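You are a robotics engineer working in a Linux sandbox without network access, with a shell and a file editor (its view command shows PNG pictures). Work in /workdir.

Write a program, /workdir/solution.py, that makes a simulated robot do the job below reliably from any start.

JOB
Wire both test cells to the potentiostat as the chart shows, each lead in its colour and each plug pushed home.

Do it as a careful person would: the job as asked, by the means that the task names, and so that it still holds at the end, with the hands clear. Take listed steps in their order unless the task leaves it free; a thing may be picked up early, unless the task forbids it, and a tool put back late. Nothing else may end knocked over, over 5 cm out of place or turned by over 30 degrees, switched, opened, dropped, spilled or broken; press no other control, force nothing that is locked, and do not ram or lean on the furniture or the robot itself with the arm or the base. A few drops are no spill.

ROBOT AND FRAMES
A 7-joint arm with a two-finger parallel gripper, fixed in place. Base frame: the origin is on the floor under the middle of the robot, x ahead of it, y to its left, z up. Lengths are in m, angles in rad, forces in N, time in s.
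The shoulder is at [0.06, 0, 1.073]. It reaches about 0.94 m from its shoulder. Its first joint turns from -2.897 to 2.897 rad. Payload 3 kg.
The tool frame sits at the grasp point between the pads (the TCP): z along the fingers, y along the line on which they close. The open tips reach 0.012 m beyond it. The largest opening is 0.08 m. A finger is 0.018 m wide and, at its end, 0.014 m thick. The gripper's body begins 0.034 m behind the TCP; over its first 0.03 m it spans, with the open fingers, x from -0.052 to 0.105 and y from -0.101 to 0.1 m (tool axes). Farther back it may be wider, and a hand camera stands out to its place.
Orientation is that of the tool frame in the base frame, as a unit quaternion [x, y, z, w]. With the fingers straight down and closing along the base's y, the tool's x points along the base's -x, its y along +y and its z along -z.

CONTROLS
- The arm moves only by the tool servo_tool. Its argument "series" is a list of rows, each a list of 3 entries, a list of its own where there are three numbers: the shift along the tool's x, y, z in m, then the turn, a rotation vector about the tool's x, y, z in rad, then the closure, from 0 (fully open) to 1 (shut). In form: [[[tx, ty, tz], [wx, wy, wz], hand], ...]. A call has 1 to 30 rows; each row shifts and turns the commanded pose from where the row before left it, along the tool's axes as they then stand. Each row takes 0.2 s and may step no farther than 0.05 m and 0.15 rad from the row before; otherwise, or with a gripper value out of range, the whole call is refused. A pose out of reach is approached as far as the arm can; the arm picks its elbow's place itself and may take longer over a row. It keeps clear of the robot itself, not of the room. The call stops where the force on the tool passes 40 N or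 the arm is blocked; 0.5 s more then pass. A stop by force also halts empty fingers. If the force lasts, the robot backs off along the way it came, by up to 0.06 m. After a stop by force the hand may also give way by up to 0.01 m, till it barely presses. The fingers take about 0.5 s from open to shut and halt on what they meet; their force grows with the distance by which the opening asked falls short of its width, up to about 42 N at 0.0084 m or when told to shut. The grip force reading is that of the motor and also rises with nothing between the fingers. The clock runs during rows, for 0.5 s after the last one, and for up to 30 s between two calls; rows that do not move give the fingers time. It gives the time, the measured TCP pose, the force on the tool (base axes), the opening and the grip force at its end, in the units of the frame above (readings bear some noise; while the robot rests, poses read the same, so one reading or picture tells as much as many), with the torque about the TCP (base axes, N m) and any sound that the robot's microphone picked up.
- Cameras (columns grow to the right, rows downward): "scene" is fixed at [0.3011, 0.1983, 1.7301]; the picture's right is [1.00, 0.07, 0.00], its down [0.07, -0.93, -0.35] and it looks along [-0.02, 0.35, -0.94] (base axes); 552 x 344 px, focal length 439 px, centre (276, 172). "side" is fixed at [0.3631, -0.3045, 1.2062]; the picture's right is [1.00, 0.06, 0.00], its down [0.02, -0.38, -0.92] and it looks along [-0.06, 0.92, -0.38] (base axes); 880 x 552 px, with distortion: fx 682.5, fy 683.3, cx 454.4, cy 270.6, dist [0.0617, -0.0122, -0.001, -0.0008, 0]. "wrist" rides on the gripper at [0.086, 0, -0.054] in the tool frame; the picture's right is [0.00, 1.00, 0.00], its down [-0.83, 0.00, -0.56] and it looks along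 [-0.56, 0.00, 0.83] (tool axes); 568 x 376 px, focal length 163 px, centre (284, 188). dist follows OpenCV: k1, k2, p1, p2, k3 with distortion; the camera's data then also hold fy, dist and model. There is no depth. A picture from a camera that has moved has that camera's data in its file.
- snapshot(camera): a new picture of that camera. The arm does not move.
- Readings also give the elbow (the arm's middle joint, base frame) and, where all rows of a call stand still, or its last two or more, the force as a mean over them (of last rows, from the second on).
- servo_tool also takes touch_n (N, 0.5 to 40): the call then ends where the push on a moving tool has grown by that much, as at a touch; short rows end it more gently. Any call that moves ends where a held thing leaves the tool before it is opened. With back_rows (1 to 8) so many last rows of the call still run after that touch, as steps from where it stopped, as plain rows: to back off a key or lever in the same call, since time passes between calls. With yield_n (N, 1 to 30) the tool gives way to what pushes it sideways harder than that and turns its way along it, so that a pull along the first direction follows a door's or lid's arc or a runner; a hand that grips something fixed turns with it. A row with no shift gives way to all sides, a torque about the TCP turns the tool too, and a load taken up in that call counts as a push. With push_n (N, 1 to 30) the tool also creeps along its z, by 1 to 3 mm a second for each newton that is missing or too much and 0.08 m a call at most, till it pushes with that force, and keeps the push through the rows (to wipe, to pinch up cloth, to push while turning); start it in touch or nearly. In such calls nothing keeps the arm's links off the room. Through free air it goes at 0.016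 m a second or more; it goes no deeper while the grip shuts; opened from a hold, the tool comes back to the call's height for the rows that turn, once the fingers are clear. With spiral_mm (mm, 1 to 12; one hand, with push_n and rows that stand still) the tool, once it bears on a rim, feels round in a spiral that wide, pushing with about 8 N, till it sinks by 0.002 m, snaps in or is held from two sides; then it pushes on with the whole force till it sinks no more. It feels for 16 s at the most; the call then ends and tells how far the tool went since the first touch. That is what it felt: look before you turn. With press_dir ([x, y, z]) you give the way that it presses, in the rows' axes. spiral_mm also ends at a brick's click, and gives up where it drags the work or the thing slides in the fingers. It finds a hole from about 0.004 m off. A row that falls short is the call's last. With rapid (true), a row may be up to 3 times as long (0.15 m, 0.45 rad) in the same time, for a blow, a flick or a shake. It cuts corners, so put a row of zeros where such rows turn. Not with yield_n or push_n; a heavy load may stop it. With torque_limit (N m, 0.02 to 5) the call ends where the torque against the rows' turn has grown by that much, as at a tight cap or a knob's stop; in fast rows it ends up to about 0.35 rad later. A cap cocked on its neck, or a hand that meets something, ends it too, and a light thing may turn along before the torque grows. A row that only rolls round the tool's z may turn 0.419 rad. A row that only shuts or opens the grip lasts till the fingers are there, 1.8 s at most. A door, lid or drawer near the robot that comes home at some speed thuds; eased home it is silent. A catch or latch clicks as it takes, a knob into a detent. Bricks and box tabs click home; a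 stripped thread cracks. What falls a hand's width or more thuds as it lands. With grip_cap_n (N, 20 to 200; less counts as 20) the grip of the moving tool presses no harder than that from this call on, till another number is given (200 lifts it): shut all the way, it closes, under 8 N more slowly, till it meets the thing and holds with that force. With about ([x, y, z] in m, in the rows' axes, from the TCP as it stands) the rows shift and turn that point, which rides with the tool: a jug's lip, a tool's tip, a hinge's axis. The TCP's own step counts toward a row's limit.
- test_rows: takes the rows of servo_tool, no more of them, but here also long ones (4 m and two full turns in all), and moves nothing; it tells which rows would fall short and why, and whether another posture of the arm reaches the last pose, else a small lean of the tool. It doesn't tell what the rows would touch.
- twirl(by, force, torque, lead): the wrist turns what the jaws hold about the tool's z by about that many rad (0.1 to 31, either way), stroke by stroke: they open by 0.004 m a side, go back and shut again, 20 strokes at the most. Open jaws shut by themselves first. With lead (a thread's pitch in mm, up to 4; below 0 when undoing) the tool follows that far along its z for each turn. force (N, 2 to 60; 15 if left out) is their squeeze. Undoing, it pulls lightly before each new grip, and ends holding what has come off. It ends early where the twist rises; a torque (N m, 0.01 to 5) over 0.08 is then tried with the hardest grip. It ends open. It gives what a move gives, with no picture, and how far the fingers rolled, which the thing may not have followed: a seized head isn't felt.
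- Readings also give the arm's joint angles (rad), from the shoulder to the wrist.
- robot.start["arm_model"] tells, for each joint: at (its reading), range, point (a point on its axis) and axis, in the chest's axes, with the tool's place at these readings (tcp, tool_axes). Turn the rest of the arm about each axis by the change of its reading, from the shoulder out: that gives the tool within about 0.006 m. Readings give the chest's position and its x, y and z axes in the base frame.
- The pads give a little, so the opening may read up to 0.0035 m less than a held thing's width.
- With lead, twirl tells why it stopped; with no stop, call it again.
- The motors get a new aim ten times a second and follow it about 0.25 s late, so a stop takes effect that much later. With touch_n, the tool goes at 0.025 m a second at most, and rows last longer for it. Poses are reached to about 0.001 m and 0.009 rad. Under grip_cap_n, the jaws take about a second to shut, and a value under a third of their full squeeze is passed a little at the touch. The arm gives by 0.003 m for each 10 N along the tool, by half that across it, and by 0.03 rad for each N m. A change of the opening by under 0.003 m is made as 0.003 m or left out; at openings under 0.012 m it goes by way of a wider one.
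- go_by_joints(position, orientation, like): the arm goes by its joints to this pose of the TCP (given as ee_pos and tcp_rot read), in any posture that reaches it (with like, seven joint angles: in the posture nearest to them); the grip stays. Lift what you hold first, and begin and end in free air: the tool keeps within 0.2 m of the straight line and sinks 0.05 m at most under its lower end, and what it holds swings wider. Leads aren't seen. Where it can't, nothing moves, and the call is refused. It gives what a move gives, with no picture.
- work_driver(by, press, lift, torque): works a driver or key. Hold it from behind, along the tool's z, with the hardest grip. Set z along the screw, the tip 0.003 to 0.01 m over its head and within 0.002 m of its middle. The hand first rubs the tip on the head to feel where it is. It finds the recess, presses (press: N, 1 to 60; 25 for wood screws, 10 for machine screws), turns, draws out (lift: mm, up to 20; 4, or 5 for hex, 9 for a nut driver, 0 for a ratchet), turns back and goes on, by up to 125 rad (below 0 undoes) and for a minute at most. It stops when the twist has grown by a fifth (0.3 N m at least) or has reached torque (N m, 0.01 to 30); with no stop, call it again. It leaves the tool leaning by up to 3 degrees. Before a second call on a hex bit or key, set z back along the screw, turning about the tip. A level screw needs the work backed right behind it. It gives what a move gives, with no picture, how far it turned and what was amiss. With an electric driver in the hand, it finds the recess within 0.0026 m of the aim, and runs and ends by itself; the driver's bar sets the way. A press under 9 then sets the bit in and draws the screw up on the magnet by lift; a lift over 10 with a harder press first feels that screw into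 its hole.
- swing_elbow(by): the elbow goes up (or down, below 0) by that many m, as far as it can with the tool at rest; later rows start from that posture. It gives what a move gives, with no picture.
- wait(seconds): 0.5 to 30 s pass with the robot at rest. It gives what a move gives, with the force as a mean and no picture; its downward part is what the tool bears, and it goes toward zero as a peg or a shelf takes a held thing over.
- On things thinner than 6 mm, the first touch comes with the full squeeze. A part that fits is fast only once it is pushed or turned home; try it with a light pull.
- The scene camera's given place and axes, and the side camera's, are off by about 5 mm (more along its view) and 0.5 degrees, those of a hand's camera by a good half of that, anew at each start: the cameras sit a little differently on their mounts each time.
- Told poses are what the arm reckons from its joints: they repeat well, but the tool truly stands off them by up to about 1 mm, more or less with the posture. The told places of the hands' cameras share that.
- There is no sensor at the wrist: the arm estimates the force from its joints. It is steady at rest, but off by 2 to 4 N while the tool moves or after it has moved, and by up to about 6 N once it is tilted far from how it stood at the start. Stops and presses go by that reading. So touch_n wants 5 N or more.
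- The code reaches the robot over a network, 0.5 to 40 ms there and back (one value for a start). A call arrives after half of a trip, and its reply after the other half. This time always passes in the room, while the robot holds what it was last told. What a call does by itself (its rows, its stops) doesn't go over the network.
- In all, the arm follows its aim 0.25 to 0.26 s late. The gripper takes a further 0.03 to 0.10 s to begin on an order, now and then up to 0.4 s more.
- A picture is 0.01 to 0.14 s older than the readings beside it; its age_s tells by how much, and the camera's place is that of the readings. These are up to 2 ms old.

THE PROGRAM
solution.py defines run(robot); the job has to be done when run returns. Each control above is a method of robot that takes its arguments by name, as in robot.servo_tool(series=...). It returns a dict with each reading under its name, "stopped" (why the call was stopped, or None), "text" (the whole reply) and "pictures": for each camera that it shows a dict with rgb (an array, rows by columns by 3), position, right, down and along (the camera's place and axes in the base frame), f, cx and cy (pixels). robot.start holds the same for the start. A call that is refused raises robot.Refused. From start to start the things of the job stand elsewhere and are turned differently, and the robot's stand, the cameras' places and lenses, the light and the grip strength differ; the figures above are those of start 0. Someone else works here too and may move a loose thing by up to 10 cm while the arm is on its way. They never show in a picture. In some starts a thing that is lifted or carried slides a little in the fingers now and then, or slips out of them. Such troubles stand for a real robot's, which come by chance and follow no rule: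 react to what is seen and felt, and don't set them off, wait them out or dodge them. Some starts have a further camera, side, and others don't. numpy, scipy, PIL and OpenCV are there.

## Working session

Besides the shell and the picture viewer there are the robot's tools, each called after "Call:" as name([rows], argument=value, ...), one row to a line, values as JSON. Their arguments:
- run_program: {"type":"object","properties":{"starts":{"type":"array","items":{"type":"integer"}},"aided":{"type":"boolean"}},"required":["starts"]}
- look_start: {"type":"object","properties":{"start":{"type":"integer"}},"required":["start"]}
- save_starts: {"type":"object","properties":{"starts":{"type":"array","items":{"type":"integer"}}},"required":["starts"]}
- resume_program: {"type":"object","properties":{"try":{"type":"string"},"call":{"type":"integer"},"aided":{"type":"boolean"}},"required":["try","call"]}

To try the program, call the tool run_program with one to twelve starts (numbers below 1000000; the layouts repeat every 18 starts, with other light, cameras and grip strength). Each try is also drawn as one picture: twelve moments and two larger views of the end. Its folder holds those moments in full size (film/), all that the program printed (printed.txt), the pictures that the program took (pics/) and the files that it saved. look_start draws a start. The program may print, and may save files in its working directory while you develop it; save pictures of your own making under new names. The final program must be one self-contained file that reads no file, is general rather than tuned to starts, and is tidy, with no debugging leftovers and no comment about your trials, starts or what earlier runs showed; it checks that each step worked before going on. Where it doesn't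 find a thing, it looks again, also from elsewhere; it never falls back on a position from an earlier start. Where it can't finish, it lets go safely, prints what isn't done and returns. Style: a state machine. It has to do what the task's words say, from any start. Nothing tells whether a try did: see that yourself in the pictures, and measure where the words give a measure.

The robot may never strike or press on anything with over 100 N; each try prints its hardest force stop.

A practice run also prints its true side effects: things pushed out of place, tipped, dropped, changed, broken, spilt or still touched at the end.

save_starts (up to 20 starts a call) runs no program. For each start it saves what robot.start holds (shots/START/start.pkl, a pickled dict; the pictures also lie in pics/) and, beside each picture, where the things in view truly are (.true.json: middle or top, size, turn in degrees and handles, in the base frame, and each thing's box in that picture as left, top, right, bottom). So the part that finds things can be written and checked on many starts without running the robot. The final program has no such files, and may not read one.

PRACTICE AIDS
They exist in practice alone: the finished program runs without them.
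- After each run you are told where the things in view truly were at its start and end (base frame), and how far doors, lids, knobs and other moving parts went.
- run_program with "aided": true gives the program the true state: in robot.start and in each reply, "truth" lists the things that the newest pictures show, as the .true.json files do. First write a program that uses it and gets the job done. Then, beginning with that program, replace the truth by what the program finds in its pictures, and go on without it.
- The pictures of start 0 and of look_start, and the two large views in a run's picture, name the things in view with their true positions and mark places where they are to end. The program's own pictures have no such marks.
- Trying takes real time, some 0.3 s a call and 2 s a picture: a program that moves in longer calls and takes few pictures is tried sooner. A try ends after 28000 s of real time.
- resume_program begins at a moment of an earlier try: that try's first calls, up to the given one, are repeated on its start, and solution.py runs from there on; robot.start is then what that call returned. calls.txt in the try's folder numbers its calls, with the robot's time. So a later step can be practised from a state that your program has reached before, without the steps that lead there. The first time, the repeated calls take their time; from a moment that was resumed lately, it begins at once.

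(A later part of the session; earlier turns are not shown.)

```bash
cd /workdir; cat src/p6_job.py
```

```text
# ----------------------------------------------------------------------------------- job

BENCH_LEVEL = 0.735     # roughly; the pictures tell it exactly
CARRY_HEIGHT = 0.08
SURVEY_POSES = [tool_pose(-0.29, -0.2, 0.15), tool_pose(-0.2, -0.08, 0.2, tilt=-0.2), tool_pose(-0.1, -0.21, 0.15),
                tool_pose(0.1, -0.21, 0.15), tool_pose(0.2, -0.08, 0.2, tilt=-0.2), tool_pose(0.32, -0.2, 0.15)]
CALIBRATION_POSES = [
    tool_pose(-0.17, -0.08, 0.13, 0, 0.3), tool_pose(-0.17, -0.07, 0.14, 0.6, 0.3),
    tool_pose(-0.1, -0.07, 0.14, -0.6, 0.3), tool_pose(0, -0.06, 0.14, 0, 0, 0.3),
    tool_pose(0, -0.06, 0.13, 0, 0.55, -0.3), tool_pose(0.1, -0.07, 0.14, 0.6, 0.3),
    tool_pose(0.17, -0.07, 0.14, -0.6, 0.3), tool_pose(0.17, -0.08, 0.13, 0, 0.3)]


def lifted(pose, height):
    return Pose(pose.at + height * UP, pose.axes)


class Job:
    """The state machine. Each state is a method that gives the next state, or None at the end."""

    def __init__(self, robot):
        self.robot = robot
        self.arm = Arm(robot)
        self.sockets, self.plugs = [], []
        self.furniture = self.hull = self.move = self.held = None
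        self.setbacks = 0

    def run(self):
        state = self.locate
        while state:
            trace("STATE", None, state.__name__)
            state = state()

    def setback(self, what):
        print(what)
        trace("SETBACK", None, what)
        self.setbacks += 1
        return self.survey if self.setbacks < MAX_SETBACKS else self.give_up

    # Finding the instruments.

    def set_bench(self, front):
        """Puts the bench frame under a front that is given in the present bench frame."""
        self.arm.bench = self.arm.bench @ Pose(front.at - SOCKET_HEIGHT * UP, front.axes)

    def locate(self):
        """Finds the potentiostat roughly, in the first pictures or from places round the robot."""
        pictures = self.robot.start["pictures"]
        scene = View(pictures["scene"])
        bearing = yaw_of(scene.on_level(scene.centre, BENCH_LEVEL) - SHOULDER)
        views = [View(pictures[name]) for name in ("wrist", "side", "scene") if name in pictures]
        for offset in (0, -0.35, 0.35, -0.7, None):
            for view in views:
                found = find_potentiostat(view)
                if found:
                    self.set_bench(found[0])
                    return self.study
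            if offset is not None:
                lookout = SHOULDER + 0.48 * heading(bearing + offset)
                self.arm.move(tool_pose(*lookout, bearing + offset, 0.1))
                views = [self.arm.look()]
        return self.give_up

    def study(self):
        """Reads the chart and measures the sockets."""
        arm = self.arm
        for place in (tool_pose(0, -0.15, 0.26), tool_pose(0, -0.08, 0.25, tilt=0.6), tool_pose(0.05, -0.15, 0.22, tilt=0.2)):
            arm.move(place)
            view = arm.look()
            found = find_potentiostat(view)
            if not found:
                continue
            self.set_bench(found[0])
            view.pose = arm.bench.inverse() @ view.told
            cells, wires = find_cells(view), read_chart(view)
            trace("study", None, (found[0].at, found[1], cells, wires))
            if cells and wires and [min(wire for wire in wires if k in wire[1:])[0] for k in range(3, 9)] == found[1]:
                break
        else:
            return self.give_up
        views = [view]
        for place in CALIBRATION_POSES:
            arm.move(place)
            views.append(arm.look())
        cell_row = [(x, WHITE) for x in CELL_X]
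        rows = [cell_row, list(zip(CHANNEL_X, found[1])), cell_row]
        guesses = [[x, 0, SOCKET_HEIGHT, 0] for x in (cells[0], 0, cells[1])]
        arm.mount, fronts, sound = calibrate(views, arm.bench, arm.mount, guesses, rows)
        if not sound:
            return self.give_up
        middle = front_pose([*fronts[1, :2], fronts[:, 2].mean(), yaw_of(np.cross(UP, fronts[2, :3] - fronts[0, :3]))])
        self.set_bench(middle)
        fronts = [Pose(middle.into(front[:3]) + SOCKET_HEIGHT * UP, np.eye(3)) for front in fronts]
        self.furniture = furniture_map(fronts[::2])
        places = [front.at + [x, -BODY_LENGTH / 2, 0] for front, row in zip(fronts, rows) for x, _ in row]
        self.sockets = [None] * len(places)
        for colour, *ends in wires:
            pair = [Socket(f"{COLOUR_NAMES[colour]} socket {k + 1}", colour, np.r_[places[k], 0, 0, 0]) for k in ends]
            for k, socket, partner in zip(ends, pair, pair[::-1]):
                socket.partner, self.sockets[k] = partner, socket
        trace("sockets", None, np.array(places)[[1, 5, 10]])
        return self.survey

    # Choosing what to do.

    def survey(self):
        """Looks the bench over for all plugs and cords."""
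        arm = self.arm
        arm.opening = MAX_OPENING
        self.hull = Hull()
        for place in SURVEY_POSES[::1 if arm.pose.at[0] < 0 else -1]:
            arm.move(place)
            self.hull.add(arm.look())
        earlier, self.plugs = self.plugs, []
        for colour in range(3):
            plugs = find_plugs(self.hull, colour, self.sockets, earlier)
            if len(plugs) >= 2:
                pair_plugs(plugs, self.hull)
            self.plugs += plugs
        trace("survey", None, self)
        return self.choose

    def surroundings(self, plug):
        return Surroundings(self.furniture, self.plugs, self.hull, plug, self.arm.bench.into(SHOULDER))

    def plan(self, plug, socket):
        """The ways to take the plug to the socket or, if they are poor, to an easier place; the best first."""
        surroundings = self.surroundings(plug)
        moves = plan_moves(surroundings, plug, socket)
        if not moves or moves[0].cost > SHIFT_COST + 3:
            moves += [replace(move, cost=move.cost + SHIFT_COST) for move in plan_shifts(surroundings, plug)]
        moves.sort(key=lambda move: move.cost)
        trace("task", None, (plug.params, socket.name, moves and (round(moves[0].cost, 2), moves[0].hold, moves[0].goal)))
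        return moves

    def choose(self):
        """Picks the plug to move next."""
        if sum(plug.socket is not None for plug in self.plugs) == len(self.sockets):
            return self.finish
        least = np.inf
        for harm, plug, socket in open_tasks(self.plugs, self.sockets):
            if harm < least:
                trace("harm", None, round(harm, 1))
                moves = self.plan(plug, socket)
                if moves and harm + 0.5 * moves[0].cost < least:
                    least, self.task = harm + 0.5 * moves[0].cost, (plug, socket)
        return self.inspect if least < np.inf else self.setback("No plug can be taken as things lie.")

    # Moving one plug.

    def refresh(self, plug, views):
        """Fits the plug anew to close views. Tells whether it is still there."""
        fresh = refine_plug(views, plug.colour, plug.params, (0.003, 0.003, 0.002, 0.1, 0.1, 0.005))
        trace("refresh", None, fresh and (fresh.params - plug.params, round(fresh.share, 2)))
        if not fresh or fresh.share < 0.2:
            return False
        plug.params = fresh.params * [1, 1, 1, 1, 1, 0]
        return True

    def inspect(self):
        """Looks at the plug from close by and settles how to take it."""
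        arm, (plug, socket) = self.arm, self.task
        x, y = np.clip(plug.at[0], -0.3, 0.4), min(plug.at[1] + 0.03, -0.06)
        for side in (1, -1) if arm.pose.at[0] > x else (-1, 1):
            arm.move(tool_pose(x + 0.045 * side, y, 0.11, tilt=0.15))
            self.hull.add(arm.look())
        if not self.refresh(plug, self.hull.views[-2:]):
            return self.setback("The plug is no longer where it lay.")
        face_forward(self.hull.views[-2:], plug)
        for move in self.plan(plug, socket)[:12]:
            landing = move.hold.tool(plug.params, move.hold.slide)
            if arm.reaches(*self.way_to(landing), landing, move.hold.tool(plug.params), move.hold.shut().tool(move.goal)):
                self.move = move
                trace("move", None, (plug.params, socket.name, move.cost, move.hold, move.goal))
                return self.take
        return self.setback("The plug is out of reach.")

    def way_to(self, tool):
        """Waypoints to 5 cm over a pose. The hand turns where it cannot meet the instruments."""
        yaw = yaw_of(-tool.axes[:, 0])
        yaw += 2 * np.pi * (yaw < -2.3)
        x, y = tool.at[0], min(tool.at[1], -0.06 - 0.07 * np.sin(min(abs(yaw), np.pi / 2)))
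        return [tool_pose(x, y, 0.11, yaw / 2, 0.25), Pose(np.array([x, y, 0.11]), tool.axes), lifted(tool, 0.055)]

    def take(self):
        """Lowers the fingers round the plug and shuts them."""
        arm, plug, hold = self.arm, self.move.plug, self.move.hold
        arm.opening = 0.05
        arm.move(*self.way_to(hold.tool(plug.params, hold.slide)))
        view = arm.look()
        if view.shows(plug.pose.out(plug_corners())):
            if not self.refresh(plug, [view]) or not self.refresh(plug, [view, *self.hull.views[-2:]]):
                return self.leave("The plug is no longer where it lay.")
        landing, tool = hold.tool(plug.params, hold.slide), hold.tool(plug.params)
        arm.opening = hold.opening
        arm.move(lifted(landing, 0.045))
        arm.move(landing, step=0.003, touch_n=7)
        if hold.slide and arm.pose.at[2] < landing.at[2] + 0.003:
            arm.move(tool, step=0.003, touch_n=7)
        if np.linalg.norm(arm.pose.at - tool.at) > 0.004:
            return self.leave("The fingers met something on their way.")
        arm.grip(0)
        thin = abs(hold.along) > 0.02
        if not (0.002 if thin else HELD_GAP - 0.0015) < arm.gap < HELD_GAP + 0.0015:
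            arm.grip(hold.opening)
            return self.leave("The fingers did not shut on the plug alone.")
        self.held = hold.shut().tool(np.zeros(6)).inverse()
        return self.carry if self.move.socket else self.shift

    def leave(self, why=None):
        """Takes the empty hand up and turns it back."""
        self.held = None
        self.arm.move(*self.way_to(self.arm.pose)[::-1])
        return self.setback(why) if why else self.survey

    def tool_at(self, params):
        """Where the tool stands when the held plug has this pose."""
        return plug_pose(params) @ self.held.inverse()

    def shift(self):
        """Draws the plug over the bench to an easier place."""
        goal = self.tool_at(self.move.goal)
        self.arm.move(lifted(self.arm.pose, 0.003), lifted(goal, 0.003), touch_n=8)
        self.arm.grip(LET_GO_OPENING)
        return self.leave("A plug had to be drawn clear first.")

    def carry(self):
        """Lifts the plug and takes it before its socket."""
        arm, x = self.arm, self.move.goal[0]
        above = lifted(arm.pose, CARRY_HEIGHT - self.move.plug.at[2])
        turning = Pose(np.r_[self.way_to(above)[0].at[:2], above.at[2]], above.axes)
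        if not arm.move(above, turning, self.tool_at([x, -0.055, CARRY_HEIGHT, 0, 0, 0]), touch_n=12):
            return self.put_down
        self.tries = 0
        return self.sight

    def sight(self):
        """Measures how the plug sits in the fingers."""
        view = self.arm.look()
        view.pose = (self.arm.pose @ self.held).inverse() @ view.pose
        params, share = fit_held_plug(view, self.move.plug.colour)
        trace("held", None, (params, share))
        if share < 0.35:
            return self.put_down
        self.held = self.held @ plug_pose(params)
        return self.insert

    def insert(self):
        """Pushes the plug home."""
        arm, goal, ahead = self.arm, self.move.goal, heading(0)
        before = self.tool_at(goal - [0, PIN_LENGTH + 0.008, 0, 0, 0, 0])
        arm.clicked = False

        def depth():
            return (arm.pose @ self.held).at[1] - goal[1] + PIN_LENGTH

        if arm.move(lifted(before, CARRY_HEIGHT - goal[2]), before, touch_n=8):
            arm.move(self.tool_at(goal), step=0.002, touch_n=8)
            trace("touch", None, (arm.pose @ self.held).at - goal[:3])
            if not arm.clicked and depth() < 0.006:
                arm.push(ahead, 20, spiral_mm=4)
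            if not arm.clicked and depth() > 0.004:
                arm.push(ahead, 22)
            trace("pushed", None, (arm.clicked, (arm.pose @ self.held).at - goal[:3]))
        if arm.clicked:
            return self.let_go
        self.tries += 1
        arm.move(before, self.tool_at([goal[0], -0.055, CARRY_HEIGHT, 0, 0, 0]), step=0.01)
        return self.sight if self.tries < 2 and arm.gap > 0.01 else self.put_down

    def let_go(self):
        arm = self.arm
        arm.grip(LET_GO_OPENING)
        self.held = None
        arm.move(Pose(arm.pose.out(np.array([0, 0, -0.03])), arm.pose.axes), Pose(arm.pose.at + [0, -0.04, 0.07], arm.pose.axes))
        return self.survey

    def put_down(self):
        """Lays a plug that could not be plugged in back on the bench."""
        arm, plug, hold = self.arm, self.move.plug, self.move.hold.shut()
        if arm.gap > 0.01:
            here = np.r_[(arm.pose @ self.held).at, 0, 0, 0]
            goal = plan_rest(self.surroundings(plug), plug, hold, here, False)[1]
            tool = hold.tool(plug.params if goal is None else goal)
            arm.move(lifted(tool, CARRY_HEIGHT), lifted(tool, 0.002), touch_n=8)
            arm.move(lifted(arm.pose, 0.002))
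        arm.grip(LET_GO_OPENING)
        return self.leave("The plug had to be put down.")

    # The end.

    def finish(self):
        print("All twelve plugs are home.")

    def give_up(self):
        print("The job is not done.")


MAX_SETBACKS = 7
SHIFT_COST = 5
HELD_GAP = 0.0148


def run(robot):
    Job(robot).run()
```

```bash
cd /workdir; cat src/p4_plan.py
```

```text
# ------------------------------------------------------------------------------ planning

SHOULDER = np.array([0.06, 0.0, 1.073])
LET_GO_OPENING = 0.026
LOW, HIGH = 0.0015, 0.0045      # the fingertips' heights over the bench; HIGH passes over a cord


def box_points(box, spacing):
    """Points all over the faces of a box."""
    ticks = [np.linspace(a, b, int(np.ceil(abs(b - a) / spacing)) + 1) for a, b in box.T]
    points = np.stack(np.meshgrid(*ticks), -1).reshape(-1, 3)
    return points[np.isclose(points[:, None], box).any((1, 2))]


@functools.cache
def hand_points(opening):
    """Points on the hand. Those off the fingers, which are known less well, are set a little nearer the tips."""
    fingers = [box_points(box, 0.003) for part in (FINGERTIP, FINGER_ROOT) for box in both_fingers(part, opening)]
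    body = [box_points(box, 0.006) for box in (PALM, CONNECTOR, CAMERA)] + [box_points(WRIST, 0.012)]
    return np.concatenate([*fingers, np.concatenate(body) + [0, 0, 0.002]])


@functools.cache
def footprint(opening):
    """Points under and between the fingertips."""
    x, y, z = FINGERTIP[1] + [0.002, opening / 2 + 0.002, 0]
    return box_points(np.array([[-x, -y, z], [x, y, z]]), CELL)


def height_map(points):
    heights = np.zeros((len(GRID_Y), len(GRID_X)))
    index = np.rint((points[:, :2] - GRID_CORNER) / CELL).astype(int)
    inside = ((index >= 0) & (index < heights.shape[::-1])).all(1)
    np.maximum.at(heights, tuple(index[inside].T[::-1]), points[inside, 2])
    return heights


def widen(heights, cells):
    return cv2.dilate(heights, cv2.getStructuringElement(cv2.MORPH_ELLIPSE, (2 * cells + 1,) * 2))


def plug_points(params):
    """Points on the upper half of a plug."""
    half = PLUG_WIDTH / 2
    body = np.array([[-half, -BODY_LENGTH / 2, 0], [half, BODY_LENGTH / 2, half]])
    spine = np.array([[-0.002, -BODY_LENGTH / 2 - SLEEVE_LENGTH, 0], [0.002, BODY_LENGTH / 2 + PIN_LENGTH, 0.003]])
    return plug_pose([*params[:5], 0]).out(np.concatenate([box_points(body, 0.0015), box_points(spine, 0.0015)]))


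def depths(heights, points):
    """How deep each point reaches under a map of heights."""
    return np.maximum(lookup(heights, points) - points[:, 2], 0)


@dataclass(frozen=True)
class Hold:
    """How the hand takes a plug, seen from the plug."""
    lean: float = 0.25      # the fingers' tilt towards the pin
    along: float = -0.003   # the grasp point's shift towards the pin
    raised: float = LOW     # the fingertips' height over the plug's underside
    opening: float = 0.03
    twist: float = 0.0      # the hand's yaw, which the plug takes on as the fingers shut
    slide: float = 0.0      # the fingers land this far towards the pin and sweep cords off as they slide back
    roll: float = 0.0
    flipped: bool = False   # the camera is on the pin's side

    def tool(self, params, slide=0.0):
        """The tool's pose at a plug."""
        up = (FINGERTIP[1] + [0, self.opening / 2, 0]) @ np.abs(tool_axes(0, self.lean, self.roll)[2])
        plug = plug_pose([*params[:3], params[3] + self.twist, *params[4:]])
        return plug @ tool_pose(0, self.along + slide, up + self.raised - PLUG_WIDTH / 2,
                                np.pi * self.flipped, self.lean, self.roll)

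    def shut(self):
        return replace(self, twist=0.0)

    @property
    def cost(self):
        return (3 * abs(self.lean - 0.27) + 100 * abs(self.along + 0.003) + 250 * (self.raised - LOW)
                + 0.5 * (self.opening < 0.025) + 4 * abs(self.twist) + (1 + 30 * abs(self.slide)) * (self.slide != 0)
                + 8 * abs(self.roll) + self.flipped)


class Surroundings:
    """What is in the hand's way, apart from the one plug that it is to move."""

    def __init__(self, furniture, plugs, hull, plug, shoulder):
        others = [plug_points(other.params) for other in plugs if other is not plug]
        rigid = np.maximum(furniture, height_map(np.concatenate(others)) if others else 0)
        self.rigid = widen(rigid, 1)
        self.near_rigid = [widen(rigid, cells) for cells in (2, 3, 5)]
        self.shoulder = shoulder
        foreign = np.concatenate([hull.points(colour) for colour in range(3) if colour != plug.colour])
        alike = hull.points(plug.colour)
        x, y, z = plug.pose.into(alike).T
        own = (np.abs(y) < BODY_LENGTH / 2 + 0.006) & (np.hypot(x, z / 1.5) < PLUG_WIDTH / 2 + 0.005)
        own |= (y < 0) & (y > -0.07) & (np.hypot(x, z / 1.5) < 0.008)
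        self.cords = height_map(np.concatenate([foreign, alike[~own]]) - 0.003 * UP)
        if plug.cord is not None:
            own |= cKDTree(plug.cord[:len(plug.cord) // 2]).query(alike[:, :2])[0] < 0.008
        self.cords_left = height_map(np.concatenate([foreign, alike[~own]]) - 0.003 * UP)

    def strain(self, tool):
        """A cost that grows as the arm nears the end of its reach, or its wrist the end of its turn."""
        back = self.shoulder - tool.at
        along = -back @ tool.axes[:, 2]
        stretch = np.hypot(along - 0.207, np.linalg.norm(back + along * tool.axes[:, 2]) - 0.088)
        off_middle = abs(wrap(yaw_of(-tool.axes[:, 0]) - yaw_of(-back) - 0.84))
        if stretch > 0.716 or off_middle > 2.75:
            return np.inf
        return 150 * max(0, stretch - 0.695) + 10 * max(0, off_middle - 2.5)

    def cost(self, tool, opening):
        """The cost of standing there. It is infinite where the hand would hit something or cannot get."""
        hand = tool.out(hand_points(opening))
        if depths(self.rigid, hand).any():
            return np.inf
        return (self.strain(tool) + sum(0.4 * depths(heights, hand).any() for heights in self.near_rigid)
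                + 30 * depths(self.cords, hand).max())

    @staticmethod
    def catch(cords, tool, opening):
        """The cost of the cords that lie under and between the fingers."""
        return 0.2 * np.minimum(depths(cords, tool.out(footprint(opening))) / 0.005, 1).sum()

    def ways_to_take(self, params, holds):
        """The holds that can be had on a plug, each with its best slide, as (cost, hold)."""
        for hold in holds:
            tool = hold.tool(params)
            standing = self.cost(tool, hold.opening)
            if standing == np.inf:
                continue
            caught = self.catch(self.cords, tool, hold.opening)
            ways = [(caught + hold.cost, hold)]
            for slides in (np.arange(1, 6) * side * 0.01 for side in (1, -1) if caught > 1):
                for slide in slides:
                    landing, sliding = hold.tool(params, slide), replace(hold, slide=slide)
                    if depths(self.rigid, landing.out(hand_points(hold.opening))).any() or self.strain(landing) > 3:
                        break
                    ways.append((0.1 * caught + self.catch(self.cords, landing, hold.opening) + sliding.cost, sliding))
            cost, best = min(ways, key=lambda way: way[0])
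            yield standing + cost, best


@dataclass
class Move:
    """A plug is taken to a socket, where the hand stands rolled, or else to a place of rest."""
    cost: float
    plug: Plug
    hold: Hold
    goal: np.ndarray
    socket: Socket = None


def plan_moves(surroundings, plug, socket):
    """The ways to take the plug to the socket, the best first."""
    moves = []
    for lean, along in itertools.product((0.25, 0.35, 0.15, 0.45), (-0.003, -0.007, -0.011)):
        at_socket, roll = min((surroundings.cost(Hold(lean, along).tool([*socket.home[:5], roll]), LET_GO_OPENING)
                               + 3 * abs(roll), roll) for roll in (0.0, 0.15, -0.15, 0.3, -0.3))
        holds = [Hold(lean, along, raised, opening, twist) for raised in (LOW, HIGH) for opening, twist in OPENINGS]
        if at_socket < np.inf:
            moves += [Move(at_socket + cost, plug, hold, np.r_[socket.home[:5], roll], socket)
                      for cost, hold in surroundings.ways_to_take([*plug.params[:5], 0], holds)]
    return sorted(moves, key=lambda move: move.cost)


OPENINGS = ((0.03, 0), (0.023, 0), (0.034, 0.2), (0.034, -0.2), (0.04, 0.4), (0.04, -0.4))


def plan_rest(surroundings, plug, hold, start, sliding):
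    """The best place near start to lay the plug down for taking it afresh, as (cost, params)."""
    best = (np.inf, None)
    yaws = {0.0, round(wrap(start[3]) / 2, 1), round(wrap(start[3]), 1), round(float(np.sign(wrap(start[3]))), 1)}
    for x, y, yaw in itertools.product(np.arange(-0.1, 0.11, 0.02), np.arange(-0.2, -0.06, 0.02), yaws):
        goal = np.array([start[0] + x, y, PLUG_WIDTH / 2, yaw, 0, 0])
        cost = 25 * np.linalg.norm(goal[:2] - start[:2]) + 1.5 * abs(yaw) + 100 * max(0, abs(goal[0] - 0.02) - 0.36)
        if plug.mate:
            apart = np.linalg.norm(goal[:2] - plug.mate.at[:2])
            cost += 60 * max(0, 0.08 - apart, apart - 0.2) + 60 * max(0, abs(goal[1] - plug.mate.at[1]) - 0.09)
        if cost > best[0]:
            continue
        afresh = Hold().tool(goal)
        cost += surroundings.catch(surroundings.cords_left, afresh, 0.03) + surroundings.cost(afresh, 0.03)
        way = np.linspace([*start[:3], wrap(start[3]), 0, 0], goal, 6)[1:] if sliding else [goal]
        if cost < best[0] and all(surroundings.cost(hold.tool(at), LET_GO_OPENING if at is goal else PLUG_WIDTH) < np.inf
                                  and not depths(surroundings.rigid, plug_points(at)).any() for at in way):
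            best = (cost, goal)
    return best


def plan_shifts(surroundings, plug):
    """The ways to draw the plug, by any part, to where it is easier to take; the best first."""
    holds = [Hold(lean, along, raised, opening, twist, roll=roll, flipped=flipped)
             for lean in (0.05, 0.25, 0.42) for along in (-0.003, -0.014, -0.026, 0.012, 0.026) for raised in (LOW, HIGH)
             for opening, twist in OPENINGS for roll, flipped in ((0, False), (0, True), (0.2, False), (-0.2, False))
             if raised == LOW or not roll]
    moves = []
    for cost, hold in sorted(surroundings.ways_to_take([*plug.params[:5], 0], holds), key=lambda way: way[0])[:6]:
        resting, goal = plan_rest(surroundings, plug, hold.shut(), plug.params + [0, 0, 0, hold.twist, 0, 0], True)
        if resting < np.inf:
            moves.append(Move(cost + resting, plug, hold, goal))
    return sorted(moves, key=lambda move: move.cost)


def first_end_harm(plug, socket):
    """How much a lead is disturbed if this end is plugged in first.

    The springy cord shoves the other end if the plug comes towards it, and drags it if the plug
    goes far from it. Ends that change sides leave a curl in the cord.
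    """
    side = np.sign(plug.mate.at[0] - plug.at[0])
    apart = side * (plug.mate.at[0] - socket.home[0])
    curls = side * (socket.partner.home[0] - socket.home[0]) < 0
    return 200 * max(0, 0.09 - apart) + 100 * max(0, apart - 0.2) + CURL_HARM * curls


CURL_HARM = 10


def open_tasks(plugs, sockets):
    """What could be joined next, as (harm, plug, socket), the least harm first."""
    tasks = []
    for colour in range(3):
        own = [plug for plug in plugs if plug.colour == colour]
        taken = {plug.socket for plug in own}
        loose = [plug for plug in own if plug.mate and not plug.socket]
        tasks += [(-5, plug, plug.mate.socket.partner) for plug in loose
                  if plug.mate.socket and plug.mate.socket.partner not in taken]
        leads = sorted(((plug, plug.mate) for plug in loose if not plug.mate.socket and plug.at[0] < plug.mate.at[0]),
                       key=lambda lead: lead[0].at[0] + lead[1].at[0])
        wires = [(socket, socket.partner) for socket in sockets if socket.colour == colour
                 and socket.home[0] < socket.partner.home[0] and not {socket, socket.partner} & taken]
        if len(leads) == len(wires):
            tasks += [(first_end_harm(plug, socket), plug, socket)
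                      for lead, wire in zip(leads, wires) for plug in lead for socket in wire]
    return sorted(tasks, key=lambda task: task[0])
```

```bash
cd /workdir; for s in 0 1 2 3 7; do echo == $s; grep -v -E "^(cand|pairs|  plug|harm|task|refresh)" runs/007_start$s/trace.txt | grep -B7 "SETBACK" | grep -v look | cut -c1-260 | head -24; done
```

```text
== 0
move (array([-0.153 , -0.0751,  0.008 ,  5.739 , -0.0124, -0.    ]), 'green socket 4', np.float64(2.04001870441483), Hold(lean=0.25, along=-0.011, raised=0.0015, opening=0.03, twist=0, slide=0.0, roll=0.0, flipped=False), array([-0.12 , -0.015,  0.045,  0.   ,
STATE take
  [63] t93.6 p[0.2654, 0.6512, 0.8047] F[0.6, -1.4, 1.1] [0.9, -1.09, 0.71] gap0.0498   
  [65] t94.9 p[0.2658, 0.6513, 0.7944] F[0.5, -2.0, 1.5] [0.45, -1.8, 1.45] gap0.0296   
  [66] t99.0 p[0.2665, 0.6522, 0.7506] F[2.0, 0.7, 1.2] [1.97, 0.61, 1.23] gap0.0296  {'touch_n': 7} 
  [67] t101.2 p[0.258, 0.6414, 0.8453] F[0.0, 0.2, 1.1] [-0.15, 0.15, 0.79] gap0.0296   
SETBACK The fingers met something on their way.
--
move (array([-0.153 , -0.0749,  0.0077,  5.7377, -0.031 ,  0.    ]), 'green socket 4', np.float64(2.04001870441483), Hold(lean=0.25, along=-0.011, raised=0.0015, opening=0.03, twist=0, slide=0.0, roll=0.0, flipped=False), array([-0.12 , -0.015,  0.045,  0.   ,
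STATE take
  [84] t125.6 p[0.2661, 0.6517, 0.8047] F[0.8, -0.2, 2.5] [0.82, 0.07, 2.32] gap0.0498   
  [86] t126.8 p[0.2664, 0.6517, 0.796] F[0.7, -2.0, 2.6] [0.86, -1.66, 2.56] gap0.0296   
  [87] t130.8 p[0.2661, 0.6523, 0.7509] F[0.7, -1.5, 0.6] [0.8, -1.35, 0.5] gap0.0296  {'touch_n': 7} 
  [88] t132.9 p[0.2561, 0.642, 0.8449] F[1.3, 0.4, 0.3] [1.53, 0.45, 0.35] gap0.0296   
SETBACK The fingers met something on their way.
--
move (array([-0.1531, -0.0747,  0.0072,  5.7354, -0.0134, -0.    ]), 'green socket 4', np.float64(2.04001870441483), Hold(lean=0.25, along=-0.011, raised=0.0015, opening=0.03, twist=0, slide=0.0, roll=0.0, flipped=False), array([-0.12 , -0.015,  0.045,  0.   ,
STATE take
  [105] t156.5 p[0.2655, 0.652, 0.8041] F[0.3, 0.9, 0.6] [-0.07, 1.37, 0.44] gap0.0498   
  [107] t157.8 p[0.2655, 0.6522, 0.7949] F[0.9, 0.4, 0.6] [0.75, 0.63, 0.68] gap0.0296   
  [108] t161.9 p[0.266, 0.6524, 0.7506] F[0.9, 0.4, 0.5] [1.19, 0.43, 0.48] gap0.0296  {'touch_n': 7} 
  [109] t164.1 p[0.257, 0.6422, 0.8455] F[2.3, 0.0, 1.8] [2.37, 0.07, 1.7] gap0.0296   
SETBACK The fingers met something on their way.
--
== 1
move (array([-0.176 , -0.0459,  0.0071, -0.2372, -0.026 ,  0.    ]), 'green socket 4', np.float64(2.487109992931646), Hold(lean=0.35, along=-0.011, raised=0.0015, opening=0.034, twist=0.2, slide=0.0, roll=0.0, flipped=False), array([-0.12  , -0.015 ,  0.0449, 
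STATE take
  [63] t91.2 p[0.4153, 0.542, 0.8058] F[0.0, 0.0, -1.0] [0.09, 0.02, -0.84] gap0.0498   
  [65] t92.4 p[0.4154, 0.5421, 0.7968] F[-0.6, 0.4, -0.2] [-0.59, 0.45, -0.34] gap0.0338   
  [66] t96.6 p[0.4153, 0.5425, 0.7512] F[-0.8, 1.3, -0.7] [-0.76, 1.27, -0.79] gap0.0338  {'touch_n': 7} 
  [67] t98.5 p[0.4112, 0.5372, 0.8453] F[-1.1, 0.7, -1.0] [-1.02, 0.75, -1.32] gap0.0338   
SETBACK The fingers met something on their way.
--
move (array([-0.1761, -0.0462,  0.0073,  6.0446, -0.0255, -0.    ]), 'green socket 4', np.float64(2.6237201469242986), Hold(lean=0.35, along=-0.011, raised=0.0015, opening=0.034, twist=0.2, slide=0.0, roll=0.0, flipped=False), array([-0.12  , -0.015 ,  0.0449,
STATE take
  [84] t122.0 p[0.4149, 0.5427, 0.8058] F[-0.6, -0.4, -0.8] [-0.15, -0.06, -0.94] gap0.0499   
  [86] t123.3 p[0.4145, 0.5419, 0.7956] F[-2.2, 1.8, -0.9] [-1.66, 1.7, -0.88] gap0.0338   
  [87] t127.4 p[0.4148, 0.5434, 0.7503] F[-0.1, 1.1, -0.1] [-0.62, 0.94, -0.04] gap0.0338  {'touch_n': 7} 
  [88] t129.3 p[0.411, 0.5385, 0.8449] F[0.0, 0.8, -2.7] [0.04, 0.67, -2.48] gap0.0338   
SETBACK The fingers met something on their way.
--
move (array([-0.1761, -0.0462,  0.0075,  6.0394, -0.0209,  0.    ]), 'green socket 4', np.float64(2.483748710331307), Hold(lean=0.35, along=-0.011, raised=0.0015, opening=0.034, twist=0.2, slide=0.0, roll=0.0, flipped=False), array([-0.12  , -0.015 ,  0.0449, 
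STATE take
  [105] t151.8 p[0.4156, 0.5421, 0.8055] F[0.6, 0.2, -0.8] [0.56, 0.46, -1.17] gap0.0499   
  [107] t153.1 p[0.4153, 0.5421, 0.7951] F[-0.7, 0.6, 0.0] [-0.72, 0.54, -0.76] gap0.0338   
  [108] t157.2 p[0.4153, 0.5427, 0.7503] F[-1.0, 0.6, 0.1] [-1.05, 0.38, 0.28] gap0.0338  {'touch_n': 7} 
  [109] t159.1 p[0.4111, 0.5371, 0.8442] F[-0.5, 0.8, -2.4] [-0.35, 0.49, -2.29] gap0.0338   
SETBACK The fingers met something on their way.
--
== 2
move (array([-0.1522, -0.123 ,  0.0075,  5.4949,  0.0159, -0.    ]), 'green socket 4', np.float64(2.439345693354222), Hold(lean=0.25, along=-0.011, raised=0.0015, opening=0.034, twist=0.2, slide=0.0, roll=0.0, flipped=False), array([-0.12  , -0.015 ,  0.0451, 
STATE take
  [63] t93.9 p[0.2322, 0.6156, 0.803] F[0.4, 0.1, 1.0] [0.55, 0.25, 0.82] gap0.0499   
  [65] t95.2 p[0.2327, 0.6167, 0.7932] F[-0.2, 0.1, 1.0] [-0.25, 0.04, 0.9] gap0.0339   
  [66] t99.3 p[0.2317, 0.6168, 0.7495] F[1.2, 1.3, 2.5] [1.13, 0.86, 2.44] gap0.0339  {'touch_n': 7} 
  [67] t101.6 p[0.2379, 0.6215, 0.8438] F[-0.4, 1.1, 0.6] [-0.17, 1.07, 0.62] gap0.0339   
SETBACK The fingers met something on their way.
--
move (array([-0.1523, -0.123 ,  0.0068,  5.4944,  0.0242, -0.    ]), 'green socket 4', np.float64(3.189345693354222), Hold(lean=0.25, along=-0.011, raised=0.0045, opening=0.034, twist=0.2, slide=0.0, roll=0.0, flipped=False), array([-0.12  , -0.015 ,  0.0451, 
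STATE take
  [84] t125.1 p[0.2313, 0.6167, 0.8051] F[0.2, 0.0, -0.4] [0.64, 0.29, -0.32] gap0.0499   
  [86] t126.3 p[0.2317, 0.6168, 0.796] F[0.9, 0.5, -0.5] [0.66, 0.61, -0.46] gap0.0339   
  [87] t130.3 p[0.2314, 0.6172, 0.751] F[-0.7, -0.1, 0.4] [-0.52, -0.04, 0.32] gap0.0339  {'touch_n': 7} 
  [88] t132.4 p[0.2365, 0.6222, 0.844] F[0.6, 0.7, 0.4] [0.57, 0.73, 0.41] gap0.0339   
SETBACK The fingers met something on their way.
--
move (array([-0.1524, -0.1231,  0.007 ,  5.4944,  0.0174, -0.    ]), 'green socket 4', np.float64(2.838869149494328), Hold(lean=0.25, along=-0.007, raised=0.0015, opening=0.034, twist=0.2, slide=0.0, roll=0.0, flipped=False), array([-0.12  , -0.015 ,  0.0451, 
STATE take
  [105] t155.3 p[0.2345, 0.6173, 0.8028] F[0.8, -0.3, 0.4] [0.66, -0.05, 0.3] gap0.0505   
  [107] t156.6 p[0.2345, 0.6173, 0.7934] F[0.5, 0.0, 1.0] [0.41, 0.18, 0.88] gap0.0345   
  [108] t160.5 p[0.2353, 0.6175, 0.7495] F[0.6, -0.1, 3.4] [0.72, -0.26, 3.08] gap0.0345  {'touch_n': 7} 
  [109] t162.8 p[0.2415, 0.6221, 0.8436] F[1.3, 0.5, 1.1] [1.06, 0.48, 1.22] gap0.0345   
SETBACK The fingers met something on their way.
--
== 3
move (array([-0.1352, -0.1156,  0.0074,  5.3658,  0.0087, -0.    ]), 'green socket 4', np.float64(1.9008675653508367), Hold(lean=0.25, along=-0.011, raised=0.0015, opening=0.03, twist=0, slide=0.0, roll=0.0, flipped=False), array([-0.12 , -0.015,  0.045,  0.  
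STATE take
  [65] t98.8 p[0.5104, 0.3574, 0.8034] F[0.3, 0.4, -0.8] [0.19, 0.0, -0.38] gap0.0499   
  [67] t100.0 p[0.5103, 0.3575, 0.7946] F[-0.4, -0.1, 0.4] [-0.53, -0.07, 0.18] gap0.0298   
  [68] t104.1 p[0.5096, 0.3577, 0.7502] F[1.8, -1.1, 0.4] [1.41, -0.7, 0.43] gap0.0298  {'touch_n': 7} 
  [69] t106.5 p[0.5165, 0.3574, 0.8446] F[0.9, 0.7, -1.9] [0.44, 0.78, -1.76] gap0.0298   
SETBACK The fingers met something on their way.
--
move (array([-0.1352, -0.1157,  0.0075,  5.3643, -0.002 , -0.    ]), 'green socket 4', np.float64(1.9008675653508367), Hold(lean=0.25, along=-0.011, raised=0.0015, opening=0.03, twist=0, slide=0.0, roll=0.0, flipped=False), array([-0.12 , -0.015,  0.045,  0.  
STATE take
  [86] t130.3 p[0.5102, 0.3576, 0.8039] F[0.3, -0.9, 1.2] [0.09, -0.24, 0.86] gap0.0497   
  [88] t131.5 p[0.5101, 0.3571, 0.7954] F[-1.1, 1.0, 0.6] [-0.78, 1.33, 0.37] gap0.0298   
  [89] t135.6 p[0.5103, 0.3569, 0.751] F[1.9, 1.4, 1.6] [1.88, 1.29, 1.66] gap0.0298  {'touch_n': 7} 
  [90] t137.9 p[0.5172, 0.3556, 0.8445] F[0.2, 0.8, -1.0] [-0.24, 0.92, -0.81] gap0.0298   
SETBACK The fingers met something on their way.
--
move (array([-0.1353, -0.1159,  0.0077,  5.3646,  0.0172,  0.    ]), 'green socket 4', np.float64(2.100867565350837), Hold(lean=0.25, along=-0.011, raised=0.0015, opening=0.03, twist=0, slide=0.0, roll=0.0, flipped=False), array([-0.12 , -0.015,  0.045,  0.   
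STATE take
  [107] t161.2 p[0.5104, 0.3572, 0.8045] F[-0.5, 0.5, -0.3] [-0.44, 0.96, -0.38] gap0.0497   
  [109] t162.5 p[0.5101, 0.3569, 0.7952] F[0.4, 0.1, 0.3] [0.72, 0.29, 0.35] gap0.0298   
  [110] t166.6 p[0.5103, 0.3571, 0.751] F[-0.6, -1.3, 0.8] [-0.59, -1.32, 0.81] gap0.0298  {'touch_n': 7} 
  [111] t168.9 p[0.5176, 0.3562, 0.8454] F[0.0, 1.7, -2.1] [-0.04, 1.38, -1.64] gap0.0298   
SETBACK The fingers met something on their way.
--
== 7
move (array([ 0.2224, -0.0575,  0.0072,  5.8867, -0.017 , -0.    ]), 'red socket 11', np.float64(1.84), Hold(lean=0.35, along=-0.011, raised=0.0015, opening=0.034, twist=0.2, slide=0.0, roll=0.0, flipped=False), array([ 0.2653, -0.0148,  0.0448,  0.    ,  0.  
STATE take
  [69] t104.4 p[0.6138, 0.0948, 0.8049] F[0.3, -0.1, -0.2] [0.36, -0.34, -0.2] gap0.0497   
  [71] t105.7 p[0.6141, 0.0952, 0.7955] F[-0.3, -0.5, -1.1] [-0.39, -0.48, -0.52] gap0.0337   
  [72] t109.8 p[0.614, 0.0953, 0.7501] F[-1.2, 0.2, -0.3] [-1.21, -0.09, 0.15] gap0.0337  {'touch_n': 7} 
  [73] t111.7 p[0.6084, 0.0954, 0.8446] F[-0.3, -2.8, -1.6] [-0.64, -2.27, -1.32] gap0.0337   
SETBACK The fingers met something on their way.
--
move (array([ 0.2224, -0.0576,  0.0075,  5.8874, -0.031 , -0.    ]), 'red socket 11', np.float64(1.84), Hold(lean=0.35, along=-0.011, raised=0.0015, opening=0.034, twist=0.2, slide=0.0, roll=0.0, flipped=False), array([ 0.2653, -0.0148,  0.0448,  0.    ,  0.  
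STATE take
  [90] t134.3 p[0.6136, 0.0953, 0.8054] F[-0.4, -2.6, -0.8] [-0.68, -1.81, -1.03] gap0.05   
  [92] t135.6 p[0.6133, 0.0947, 0.7952] F[-2.8, -0.4, -0.4] [-2.36, -0.56, -0.37] gap0.034   
  [93] t139.7 p[0.6141, 0.0951, 0.7498] F[-1.4, -1.1, 0.1] [-1.29, -1.04, 0.32] gap0.034  {'touch_n': 7} 
  [94] t141.6 p[0.6075, 0.0947, 0.8442] F[-0.1, -1.0, -1.3] [-0.51, -0.82, -1.08] gap0.034   
SETBACK The fingers met something on their way.
--
move (array([ 0.2225, -0.0575,  0.0077,  5.8899, -0.0275, -0.    ]), 'red socket 11', np.float64(1.84), Hold(lean=0.35, along=-0.011, raised=0.0015, opening=0.034, twist=0.2, slide=0.0, roll=0.0, flipped=False), array([ 0.2653, -0.0148,  0.0448,  0.    ,  0.  
STATE take
  [111] t164.3 p[0.6131, 0.0939, 0.8053] F[-0.1, -0.8, -0.7] [-0.29, -1.03, -0.88] gap0.0497   
  [113] t165.5 p[0.613, 0.094, 0.7944] F[0.0, 0.5, -1.4] [-0.11, 0.55, -1.43] gap0.0337   
  [114] t169.6 p[0.6136, 0.0941, 0.7496] F[-1.3, -0.5, 0.9] [-1.26, -0.8, 0.85] gap0.0337  {'touch_n': 7} 
  [115] t171.5 p[0.6077, 0.0932, 0.8439] F[0.2, -0.5, -2.6] [0.06, -0.46, -2.97] gap0.0337   
SETBACK The fingers met something on their way.
--
```

```bash
cd /workdir; cat src/p1_instruments.py src/p2_plugs.py; cat dev/trace.py dev/mk.sh
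```

```text
# --------------------------------------------------------------------------- instruments

def round_blobs(view, colour):
    """Middles and areas of the filled ellipses of a colour."""
    count, labels, stats, middles = cv2.connectedComponentsWithStats(
        (view.tint[..., colour] > 0.25).astype(np.uint8))
    blobs = []
    for k in range(1, count):
        left, top, width, height, area = stats[k]
        if 6 <= area <= 2500:
            rows, cols = np.nonzero(labels[top:top + height, left:left + width] == k)
            spread = np.linalg.eigvalsh(np.cov(cols, rows, bias=True) + np.eye(2) / 12)
            if area > 0.75 * 4 * np.pi * np.sqrt(spread.prod()) and spread[1] < 12 * spread[0]:
                blobs.append((middles[k], area, colour))
    return blobs


def front_pose(params):
    """The frame of a row of sockets from its middle (x, y, z) and its yaw."""
    return Pose(np.array(params[:3], float), turn(params[3] * UP))


def along_x(xs):
    return np.outer(xs, [1.0, 0.0, 0.0])


def find_potentiostat(view):
    """The frame and the colours of the potentiostat's six sockets, or None."""
    blobs = [blob for colour in range(3) for blob in round_blobs(view, colour)]
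    triples = []
    for a, c in itertools.permutations(blobs, 2):
        span = np.linalg.norm(c[0] - a[0])
        if a[2] != c[2] and span < 9 * np.sqrt(a[1]):
            triples += [(a, b, c) for b in blobs if b[2] not in (a[2], c[2])
                        and np.linalg.norm(b[0] - (a[0] + c[0]) / 2) < 0.12 * span]
    best, least = None, 0.04
    for first, second in itertools.permutations(triples, 2):
        pixels = np.array([blob[0] for blob in first + second])
        steps = np.diff(pixels, axis=0) / np.diff(CHANNEL_X)[:, None]
        if np.linalg.norm(np.diff(steps, axis=0), axis=1).max() > 0.3 * np.linalg.norm(steps[2]):
            continue
        rays = view.rays(pixels[[0, -1]])
        if rays[:, 2].max() > -0.1:
            continue
        ends = rays / -rays[:, 2:]
        ends = view.pose.at + ends * np.ptp(CHANNEL_X) / np.linalg.norm(ends[1] - ends[0])
        guess = [*ends.mean(0), yaw_of(np.cross(UP, ends[1] - ends[0]))]
        fit = least_squares(lambda p: (view.project(front_pose(p).out(along_x(CHANNEL_X))) - pixels).ravel(), guess)
        front = front_pose(fit.x)
        if front.into(view.pose.at)[1] > 0:
            continue
        corners = view.project(front.out(SOCKET_RADIUS * np.array([[0, 0, 0], [1, 0, 0], [0, 0, 1.0]])))
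        size = np.median([blob[1] for blob in first + second]) / (np.pi * abs(np.linalg.det(corners[1:] - corners[0])))
        error = np.abs(fit.fun).max() / np.linalg.norm(pixels[1] - pixels[0])
        if 0.5 < size < 1.8 and error < least * 2:
            best, least = (front, [blob[2] for blob in first + second]), error / 2
    return best


def socket_signal(view, colour):
    return view.rgb.min(2) if colour == WHITE else np.ascontiguousarray(view.chroma[..., colour])


def find_socket(view, front, x, colour, reach):
    """The pixel of a socket's middle, looked for within reach of where it should be, or None."""
    cell = 0.0005
    half = round(1.25 * SOCKET_RADIUS / cell)
    steps = np.arange(-half - round(reach / cell), half + round(reach / cell) + 1) * cell
    grid = plane_grid(front.out(np.array([x, 0.0, 0.0])), front.axes[:, 0], -UP, steps, steps)
    radius = np.hypot(*np.mgrid[-half:half + 1, -half:half + 1]) * cell
    disc = np.clip((SOCKET_RADIUS - radius) / 0.002 + 0.5, 0, 1).astype(np.float32)
    ring = ((radius < half * cell) & (radius > 0.005)).astype(np.float32)
    score = np.nan_to_num(cv2.matchTemplate(view.sample(socket_signal(view, colour), grid), disc,
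                                            cv2.TM_CCOEFF_NORMED, mask=ring), posinf=0.0)
    row, col = np.unravel_index(score.argmax(), score.shape)
    if score[row, col] < 0.85 or not (0 < row < len(score) - 1 and 0 < col < len(score) - 1):
        return None
    fine = [(a - c) / (2 * (a - 2 * b + c)) for a, b, c in (score[row - 1:row + 2, col], score[row, col - 1:col + 2])]
    middle = grid[row + half, col + half] + cell * (fine[1] * front.axes[:, 0] - fine[0] * UP)
    rim = middle + 1.3 * SOCKET_RADIUS * np.array([UP, -UP, front.axes[:, 0], -front.axes[:, 0]])
    return view.project(middle) if view.shows(rim) else None


def find_cells(view):
    """Where the middle sockets of the two cells lie along the bench, or None."""
    cell = 0.001
    xs, zs = np.arange(-0.45, 0.45, cell), np.arange(-0.022, 0.0225, cell)
    strip = view.sample(socket_signal(view, WHITE), plane_grid(SOCKET_HEIGHT * UP, np.eye(3)[0], -UP, xs, zs))
    down, across = np.mgrid[-15:16, -56:57] * cell
    discs = np.min([np.hypot(across - x, down) for x in CELL_X], 0) < SOCKET_RADIUS
    score = cv2.matchTemplate(strip, discs.astype(np.float32), cv2.TM_CCOEFF_NORMED).max(0)
    middles = xs[56:-56]
    sides = [score * (side * middles > CHANNEL_X[-1] + 2 * SOCKET_PITCH) for side in (-1, 1)]
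    return [middles[side.argmax()] for side in sides] if min(side.max() for side in sides) > 0.55 else None


def calibrate(views, bench, mount, fronts, rows):
    """Fits the camera's mount and the three fronts to the sockets that the views show.

    fronts holds each front's (x, y, z, yaw) and rows its sockets' (x, colour).
    Gives the mount, the fronts and whether the fit is sound.
    """
    told = [bench.inverse() @ view.told for view in views]
    params = np.concatenate([mount.at, Rotation.from_matrix(mount.axes).as_rotvec(), np.ravel(fronts)])

    def place(p):
        for view, pose in zip(views, told):
            view.pose = pose @ Pose(p[:3], turn(p[3:6]))
        return [front_pose(front) for front in p[6:].reshape(-1, 4)]

    def residuals(p):
        poses = place(p)
        errors = [view.project(poses[k].out(np.array([x, 0.0, 0.0]))) - pixel for view, k, x, pixel in seen]
        return np.concatenate([np.ravel(errors), p[:3] / 0.008, p[3:6] / 0.03])

    for reach in (0.015, 0.008, 0.004):
        poses = place(params)
        seen = [(view, k, x, find_socket(view, poses[k], x, colour, reach))
                for view in views for k, row in enumerate(rows) for x, colour in row]
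        seen = [entry for entry in seen if entry[3] is not None]
        if min(sum(entry[1] == k for entry in seen) for k in range(len(rows))) < 6:
            return mount, fronts, False
        fit = least_squares(residuals, params, loss="soft_l1", f_scale=0.5, x_scale=0.001)
        params = fit.x
    place(params)
    trace("calib", None, (len(seen), np.sqrt(np.mean(fit.fun[:-6] ** 2)), params))
    return Pose(params[:3], turn(params[3:6])), params[6:].reshape(-1, 4), np.median(np.abs(fit.fun)) < 0.6


def read_chart(view):
    """The chart's wires, each as its colour and the numbers (from the left) of its two sockets, or None.

    A level line through the chart's dots crosses twelve patches of colour. The wires run below it.
    """
    xs, zs = np.arange(-0.22, 0.22, 0.001), np.arange(0.2, 0.05, -0.001)
    tint = view.sample(view.tint, plane_grid(np.array([0.0, CHART_Y, 0.0]), np.eye(3)[0], UP, xs, zs))
    paint = np.where(tint.max(2) > 0.14, tint.argmax(2), -1)
    lines = []
    for row, line in enumerate(paint):
        patches = [(colour, list(columns)) for colour, columns in itertools.groupby(range(len(xs)), line.__getitem__)]
        patches = [(colour, columns) for colour, columns in patches if colour >= 0 and 3 <= len(columns) <= 25]
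        if sorted(colour for colour, _ in patches) == sorted([RED, GREEN, BLUE] * 4):
            lines.append((sum(len(columns) for _, columns in patches), row, patches))
    if not lines:
        return None
    _, row, dots = max(lines)
    wires = []
    for colour in range(3):
        own = [k for k, dot in enumerate(dots) if dot[0] == colour]
        drawn = (paint[row:] == colour).any(0)
        left, middle, right = (drawn[dots[a][1][-1]:dots[b][1][0]].mean() > 0.6 for a, b in zip(own, own[1:]))
        if not (left and right):
            return None
        wires += [(colour, own[a], own[b]) for a, b in (((0, 2), (1, 3)) if middle else ((0, 1), (2, 3)))]
    return wires

# --------------------------------------------------------------------------------- plugs

def plug_pose(params):
    """A plug's frame from the middle of its body (x, y, z), yaw, pitch and roll. The pin points along +y."""
    x, y, z, yaw, pitch, roll = params
    return Pose(np.array([x, y, z]), turn(yaw * UP) @ turn([pitch, 0, 0]) @ turn([0, roll, 0]))


def plug_corners():
    """The corners of a plug's eight-sided body, drawn in as far as its colour fades at the edges."""
    fade = 0.0003
    angles = (np.arange(8) + 0.5) * np.pi / 4
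    ring = (PLUG_WIDTH / 2 - fade) / np.cos(np.pi / 8) * np.c_[np.cos(angles), np.zeros(8), np.sin(angles)]
    return np.concatenate([ring + [0, end * (BODY_LENGTH / 2 - fade), 0] for end in (-1, 1)])


def outline_edges(view, pose, colour, reach):
    """Seeks the edge of the colour across the outline of a plug's body.

    Gives the outline's points (plug frame) at which there is one, the outward normals,
    the edge's pixels, and how many points were tried.
    """
    corners = plug_corners()
    pixels = view.project(pose.out(corners))
    hull = cv2.convexHull(pixels.astype(np.float32), returnPoints=False).ravel()
    points, normals = [], []
    for a, b in zip(hull, np.roll(hull, -1)):
        side = pixels[b] - pixels[a]
        count = int(np.clip(np.linalg.norm(side), 1, 25))
        points += [corners[a] + (corners[b] - corners[a]) * (k + 0.5) / count for k in range(count)]
        normals += [unit(np.array([side[1], -side[0]]))] * count
    points, normals = np.array(points), np.array(normals)
    starts = view.project(pose.out(points))
    fine = 0.25
    offsets = np.arange(-reach - 3, reach + 3 + fine, fine)
    across = starts[:, None] + offsets[None, :, None] * normals[:, None]
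    chroma = sample(np.maximum(view.chroma[..., colour], 0), across)
    tint = sample(view.tint, across)
    span = round(2 / fine)
    within, beyond = tint[:, :-2 * span, colour], tint[:, 2 * span:].max(2)
    drop = chroma[:, :-2 * span] - chroma[:, 2 * span:]
    edge_like = (within > 0.14) & (beyond < np.minimum(0.45 * within, 0.22)) & (drop > 8)
    fall = chroma[:, span - 3:-span - 3] - chroma[:, span + 3:-span + 3]
    index, peak = np.arange(len(points)), (fall * edge_like).argmax(1)
    window = chroma[index[:, None], peak[:, None] + np.arange(2 * span + 1)]
    filled = np.clip((window - window[:, -1:]) / np.maximum(drop[index, peak], 1)[:, None], 0, 1).sum(1) - 0.5
    found = offsets[peak] + filled * fine
    sound = edge_like[index, peak] & (np.abs(found) < reach)
    return points[sound], normals[sound], (starts + found[:, None] * normals)[sound], len(points)


def fit_plug(views, colour, params, looseness, reaches=(4, 2, 1.5)):
    """Fits a plug's pose to its outline in the views.

    looseness says how far each parameter may be off. Gives the parameters and the share
    of the outline that agrees with them.
    """
    guess, params, share = np.array(params, float), np.array(params, float), 0.0
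    for reach in reaches:
        edges = [(view, *outline_edges(view, plug_pose(params), colour, reach)) for view in views]

        def errors(p):
            pose = plug_pose(p)
            return np.concatenate([((view.project(pose.out(points)) - pixels) * normals).sum(1)
                                   for view, points, normals, pixels, _ in edges])

        fit = least_squares(lambda p: np.concatenate([errors(p), (p - guess) / looseness]), params,
                            loss="soft_l1", f_scale=0.4, x_scale=looseness, max_nfev=12)
        params = fit.x
        share = np.sum(np.abs(errors(params)) < 0.7) / sum(edge[4] for edge in edges)
    return params, share


def fit_held_plug(view, colour):
    """How the plug in the fingers is off its expected pose, which is the origin of the view's frame."""
    looseness = np.array([0.0006, 0.004, 0.003, 0.015, 0.15, 0.03])
    fits = [fit_plug([view], colour, [0, along, 0, 0, pitch, 0], looseness, (5, 2, 1.5))
            for along in (0, -0.005, 0.005) for pitch in (0, 0.2, -0.2)]
    return max(fits, key=lambda fit: fit[1] - 5 * abs(fit[0][1]) - 0.2 * abs(fit[0][4]))

import pickle as _pk, time as _tm, os as _os
np.set_printoptions(precision=4,suppress=True,linewidth=200)
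_N=[0];_T0=_tm.time()
def log(*a):
    with open('trace.txt','a') as f: print(*a,file=f)
def drawmap(hull,plugs,z=2):
    S=np.array([hull.solid(c) for c in range(3)])
    im=np.full(S.shape[2:]+(3,),200,np.uint8);im[hull.seen[1]<2]=170
    top=np.where(S.any(1),(S*GRID_Z[None,:,None,None].astype(np.float32)).max(1),-1)
    for c in range(3):
        m=(top[c]>0)&(top[c]>=top.max(0));col=np.zeros(3);col[2-c]=1
        im[m]=np.clip((110+top[c][m][:,None]*4800)*col+np.maximum(top[c][m][:,None]-.02,0)*3000*(1-col),0,255)
    im=cv2.resize(im,None,fx=z,fy=z,interpolation=cv2.INTER_NEAREST)
    f=lambda p:(((np.asarray(p)[...,:2]-GRID_CORNER)/CELL+.5)*z).astype(np.int32)
    for p in plugs:
        cv2.arrowedLine(im,tuple(f(p.on_axis(-.015))),tuple(f(p.on_axis(.031))),(0,0,0),1,tipLength=.2)
        if p.cord is not None:
            for q in f(p.cord)[::2]: cv2.circle(im,tuple(q),0,(0,255,255),-1)
    return im[::-1].copy()
def trace(kind,reply,x=None):
    if kind=='servo':
        _N[0]+=1
        log(f"  [{_N[0]}] t{reply['time_s']} p{reply['ee_pos']} F{reply['ft_force']} {reply.get('mean force','')} gap{reply['finger_gap']} {reply.get('heard','')} {({k:v for k,v in x.items() if k!='press_dir'}) if x else ''} {(reply['stopped'] or '')[:90]}")
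    elif kind=='look':
        _N[0]+=1
        _os.makedirs('looks',exist_ok=True)
        pic=dict(reply['pictures']['wrist']);pic['png']=cv2.imencode('.png',pic.pop('rgb'))[1]
        _pk.dump(dict(pic=pic,truth=reply.get('truth'),bench=(x.bench.at,x.bench.axes),mount=(x.mount.at,x.mount.axes),reply={k:v for k,v in x.reply.items() if k not in('pictures',)}),open(f'looks/{_N[0]:04d}.pkl','wb'))
        log(f'  [{_N[0]}] look')
    elif kind=='survey':
        _os.makedirs('maps',exist_ok=True)
        cv2.imwrite(f'maps/{_N[0]:04d}.png',drawmap(x.hull,x.plugs))
        log(f'survey [{_N[0]}] real {_tm.time()-_T0:.0f}')
        for p in x.plugs: log('  plug',p.colour,np.r_[p.params[:3],p.yaw,p.params[4:]],round(p.share,2),p.socket and p.socket.name)
    else: log(kind,x)
#!/bin/bash
cd /workdir; cat src/p*.py dev/trace.py "$@" > solution.py; python -m pyflakes solution.py 2>/dev/null; python -c "import ast;ast.parse(open('solution.py').read())"
```

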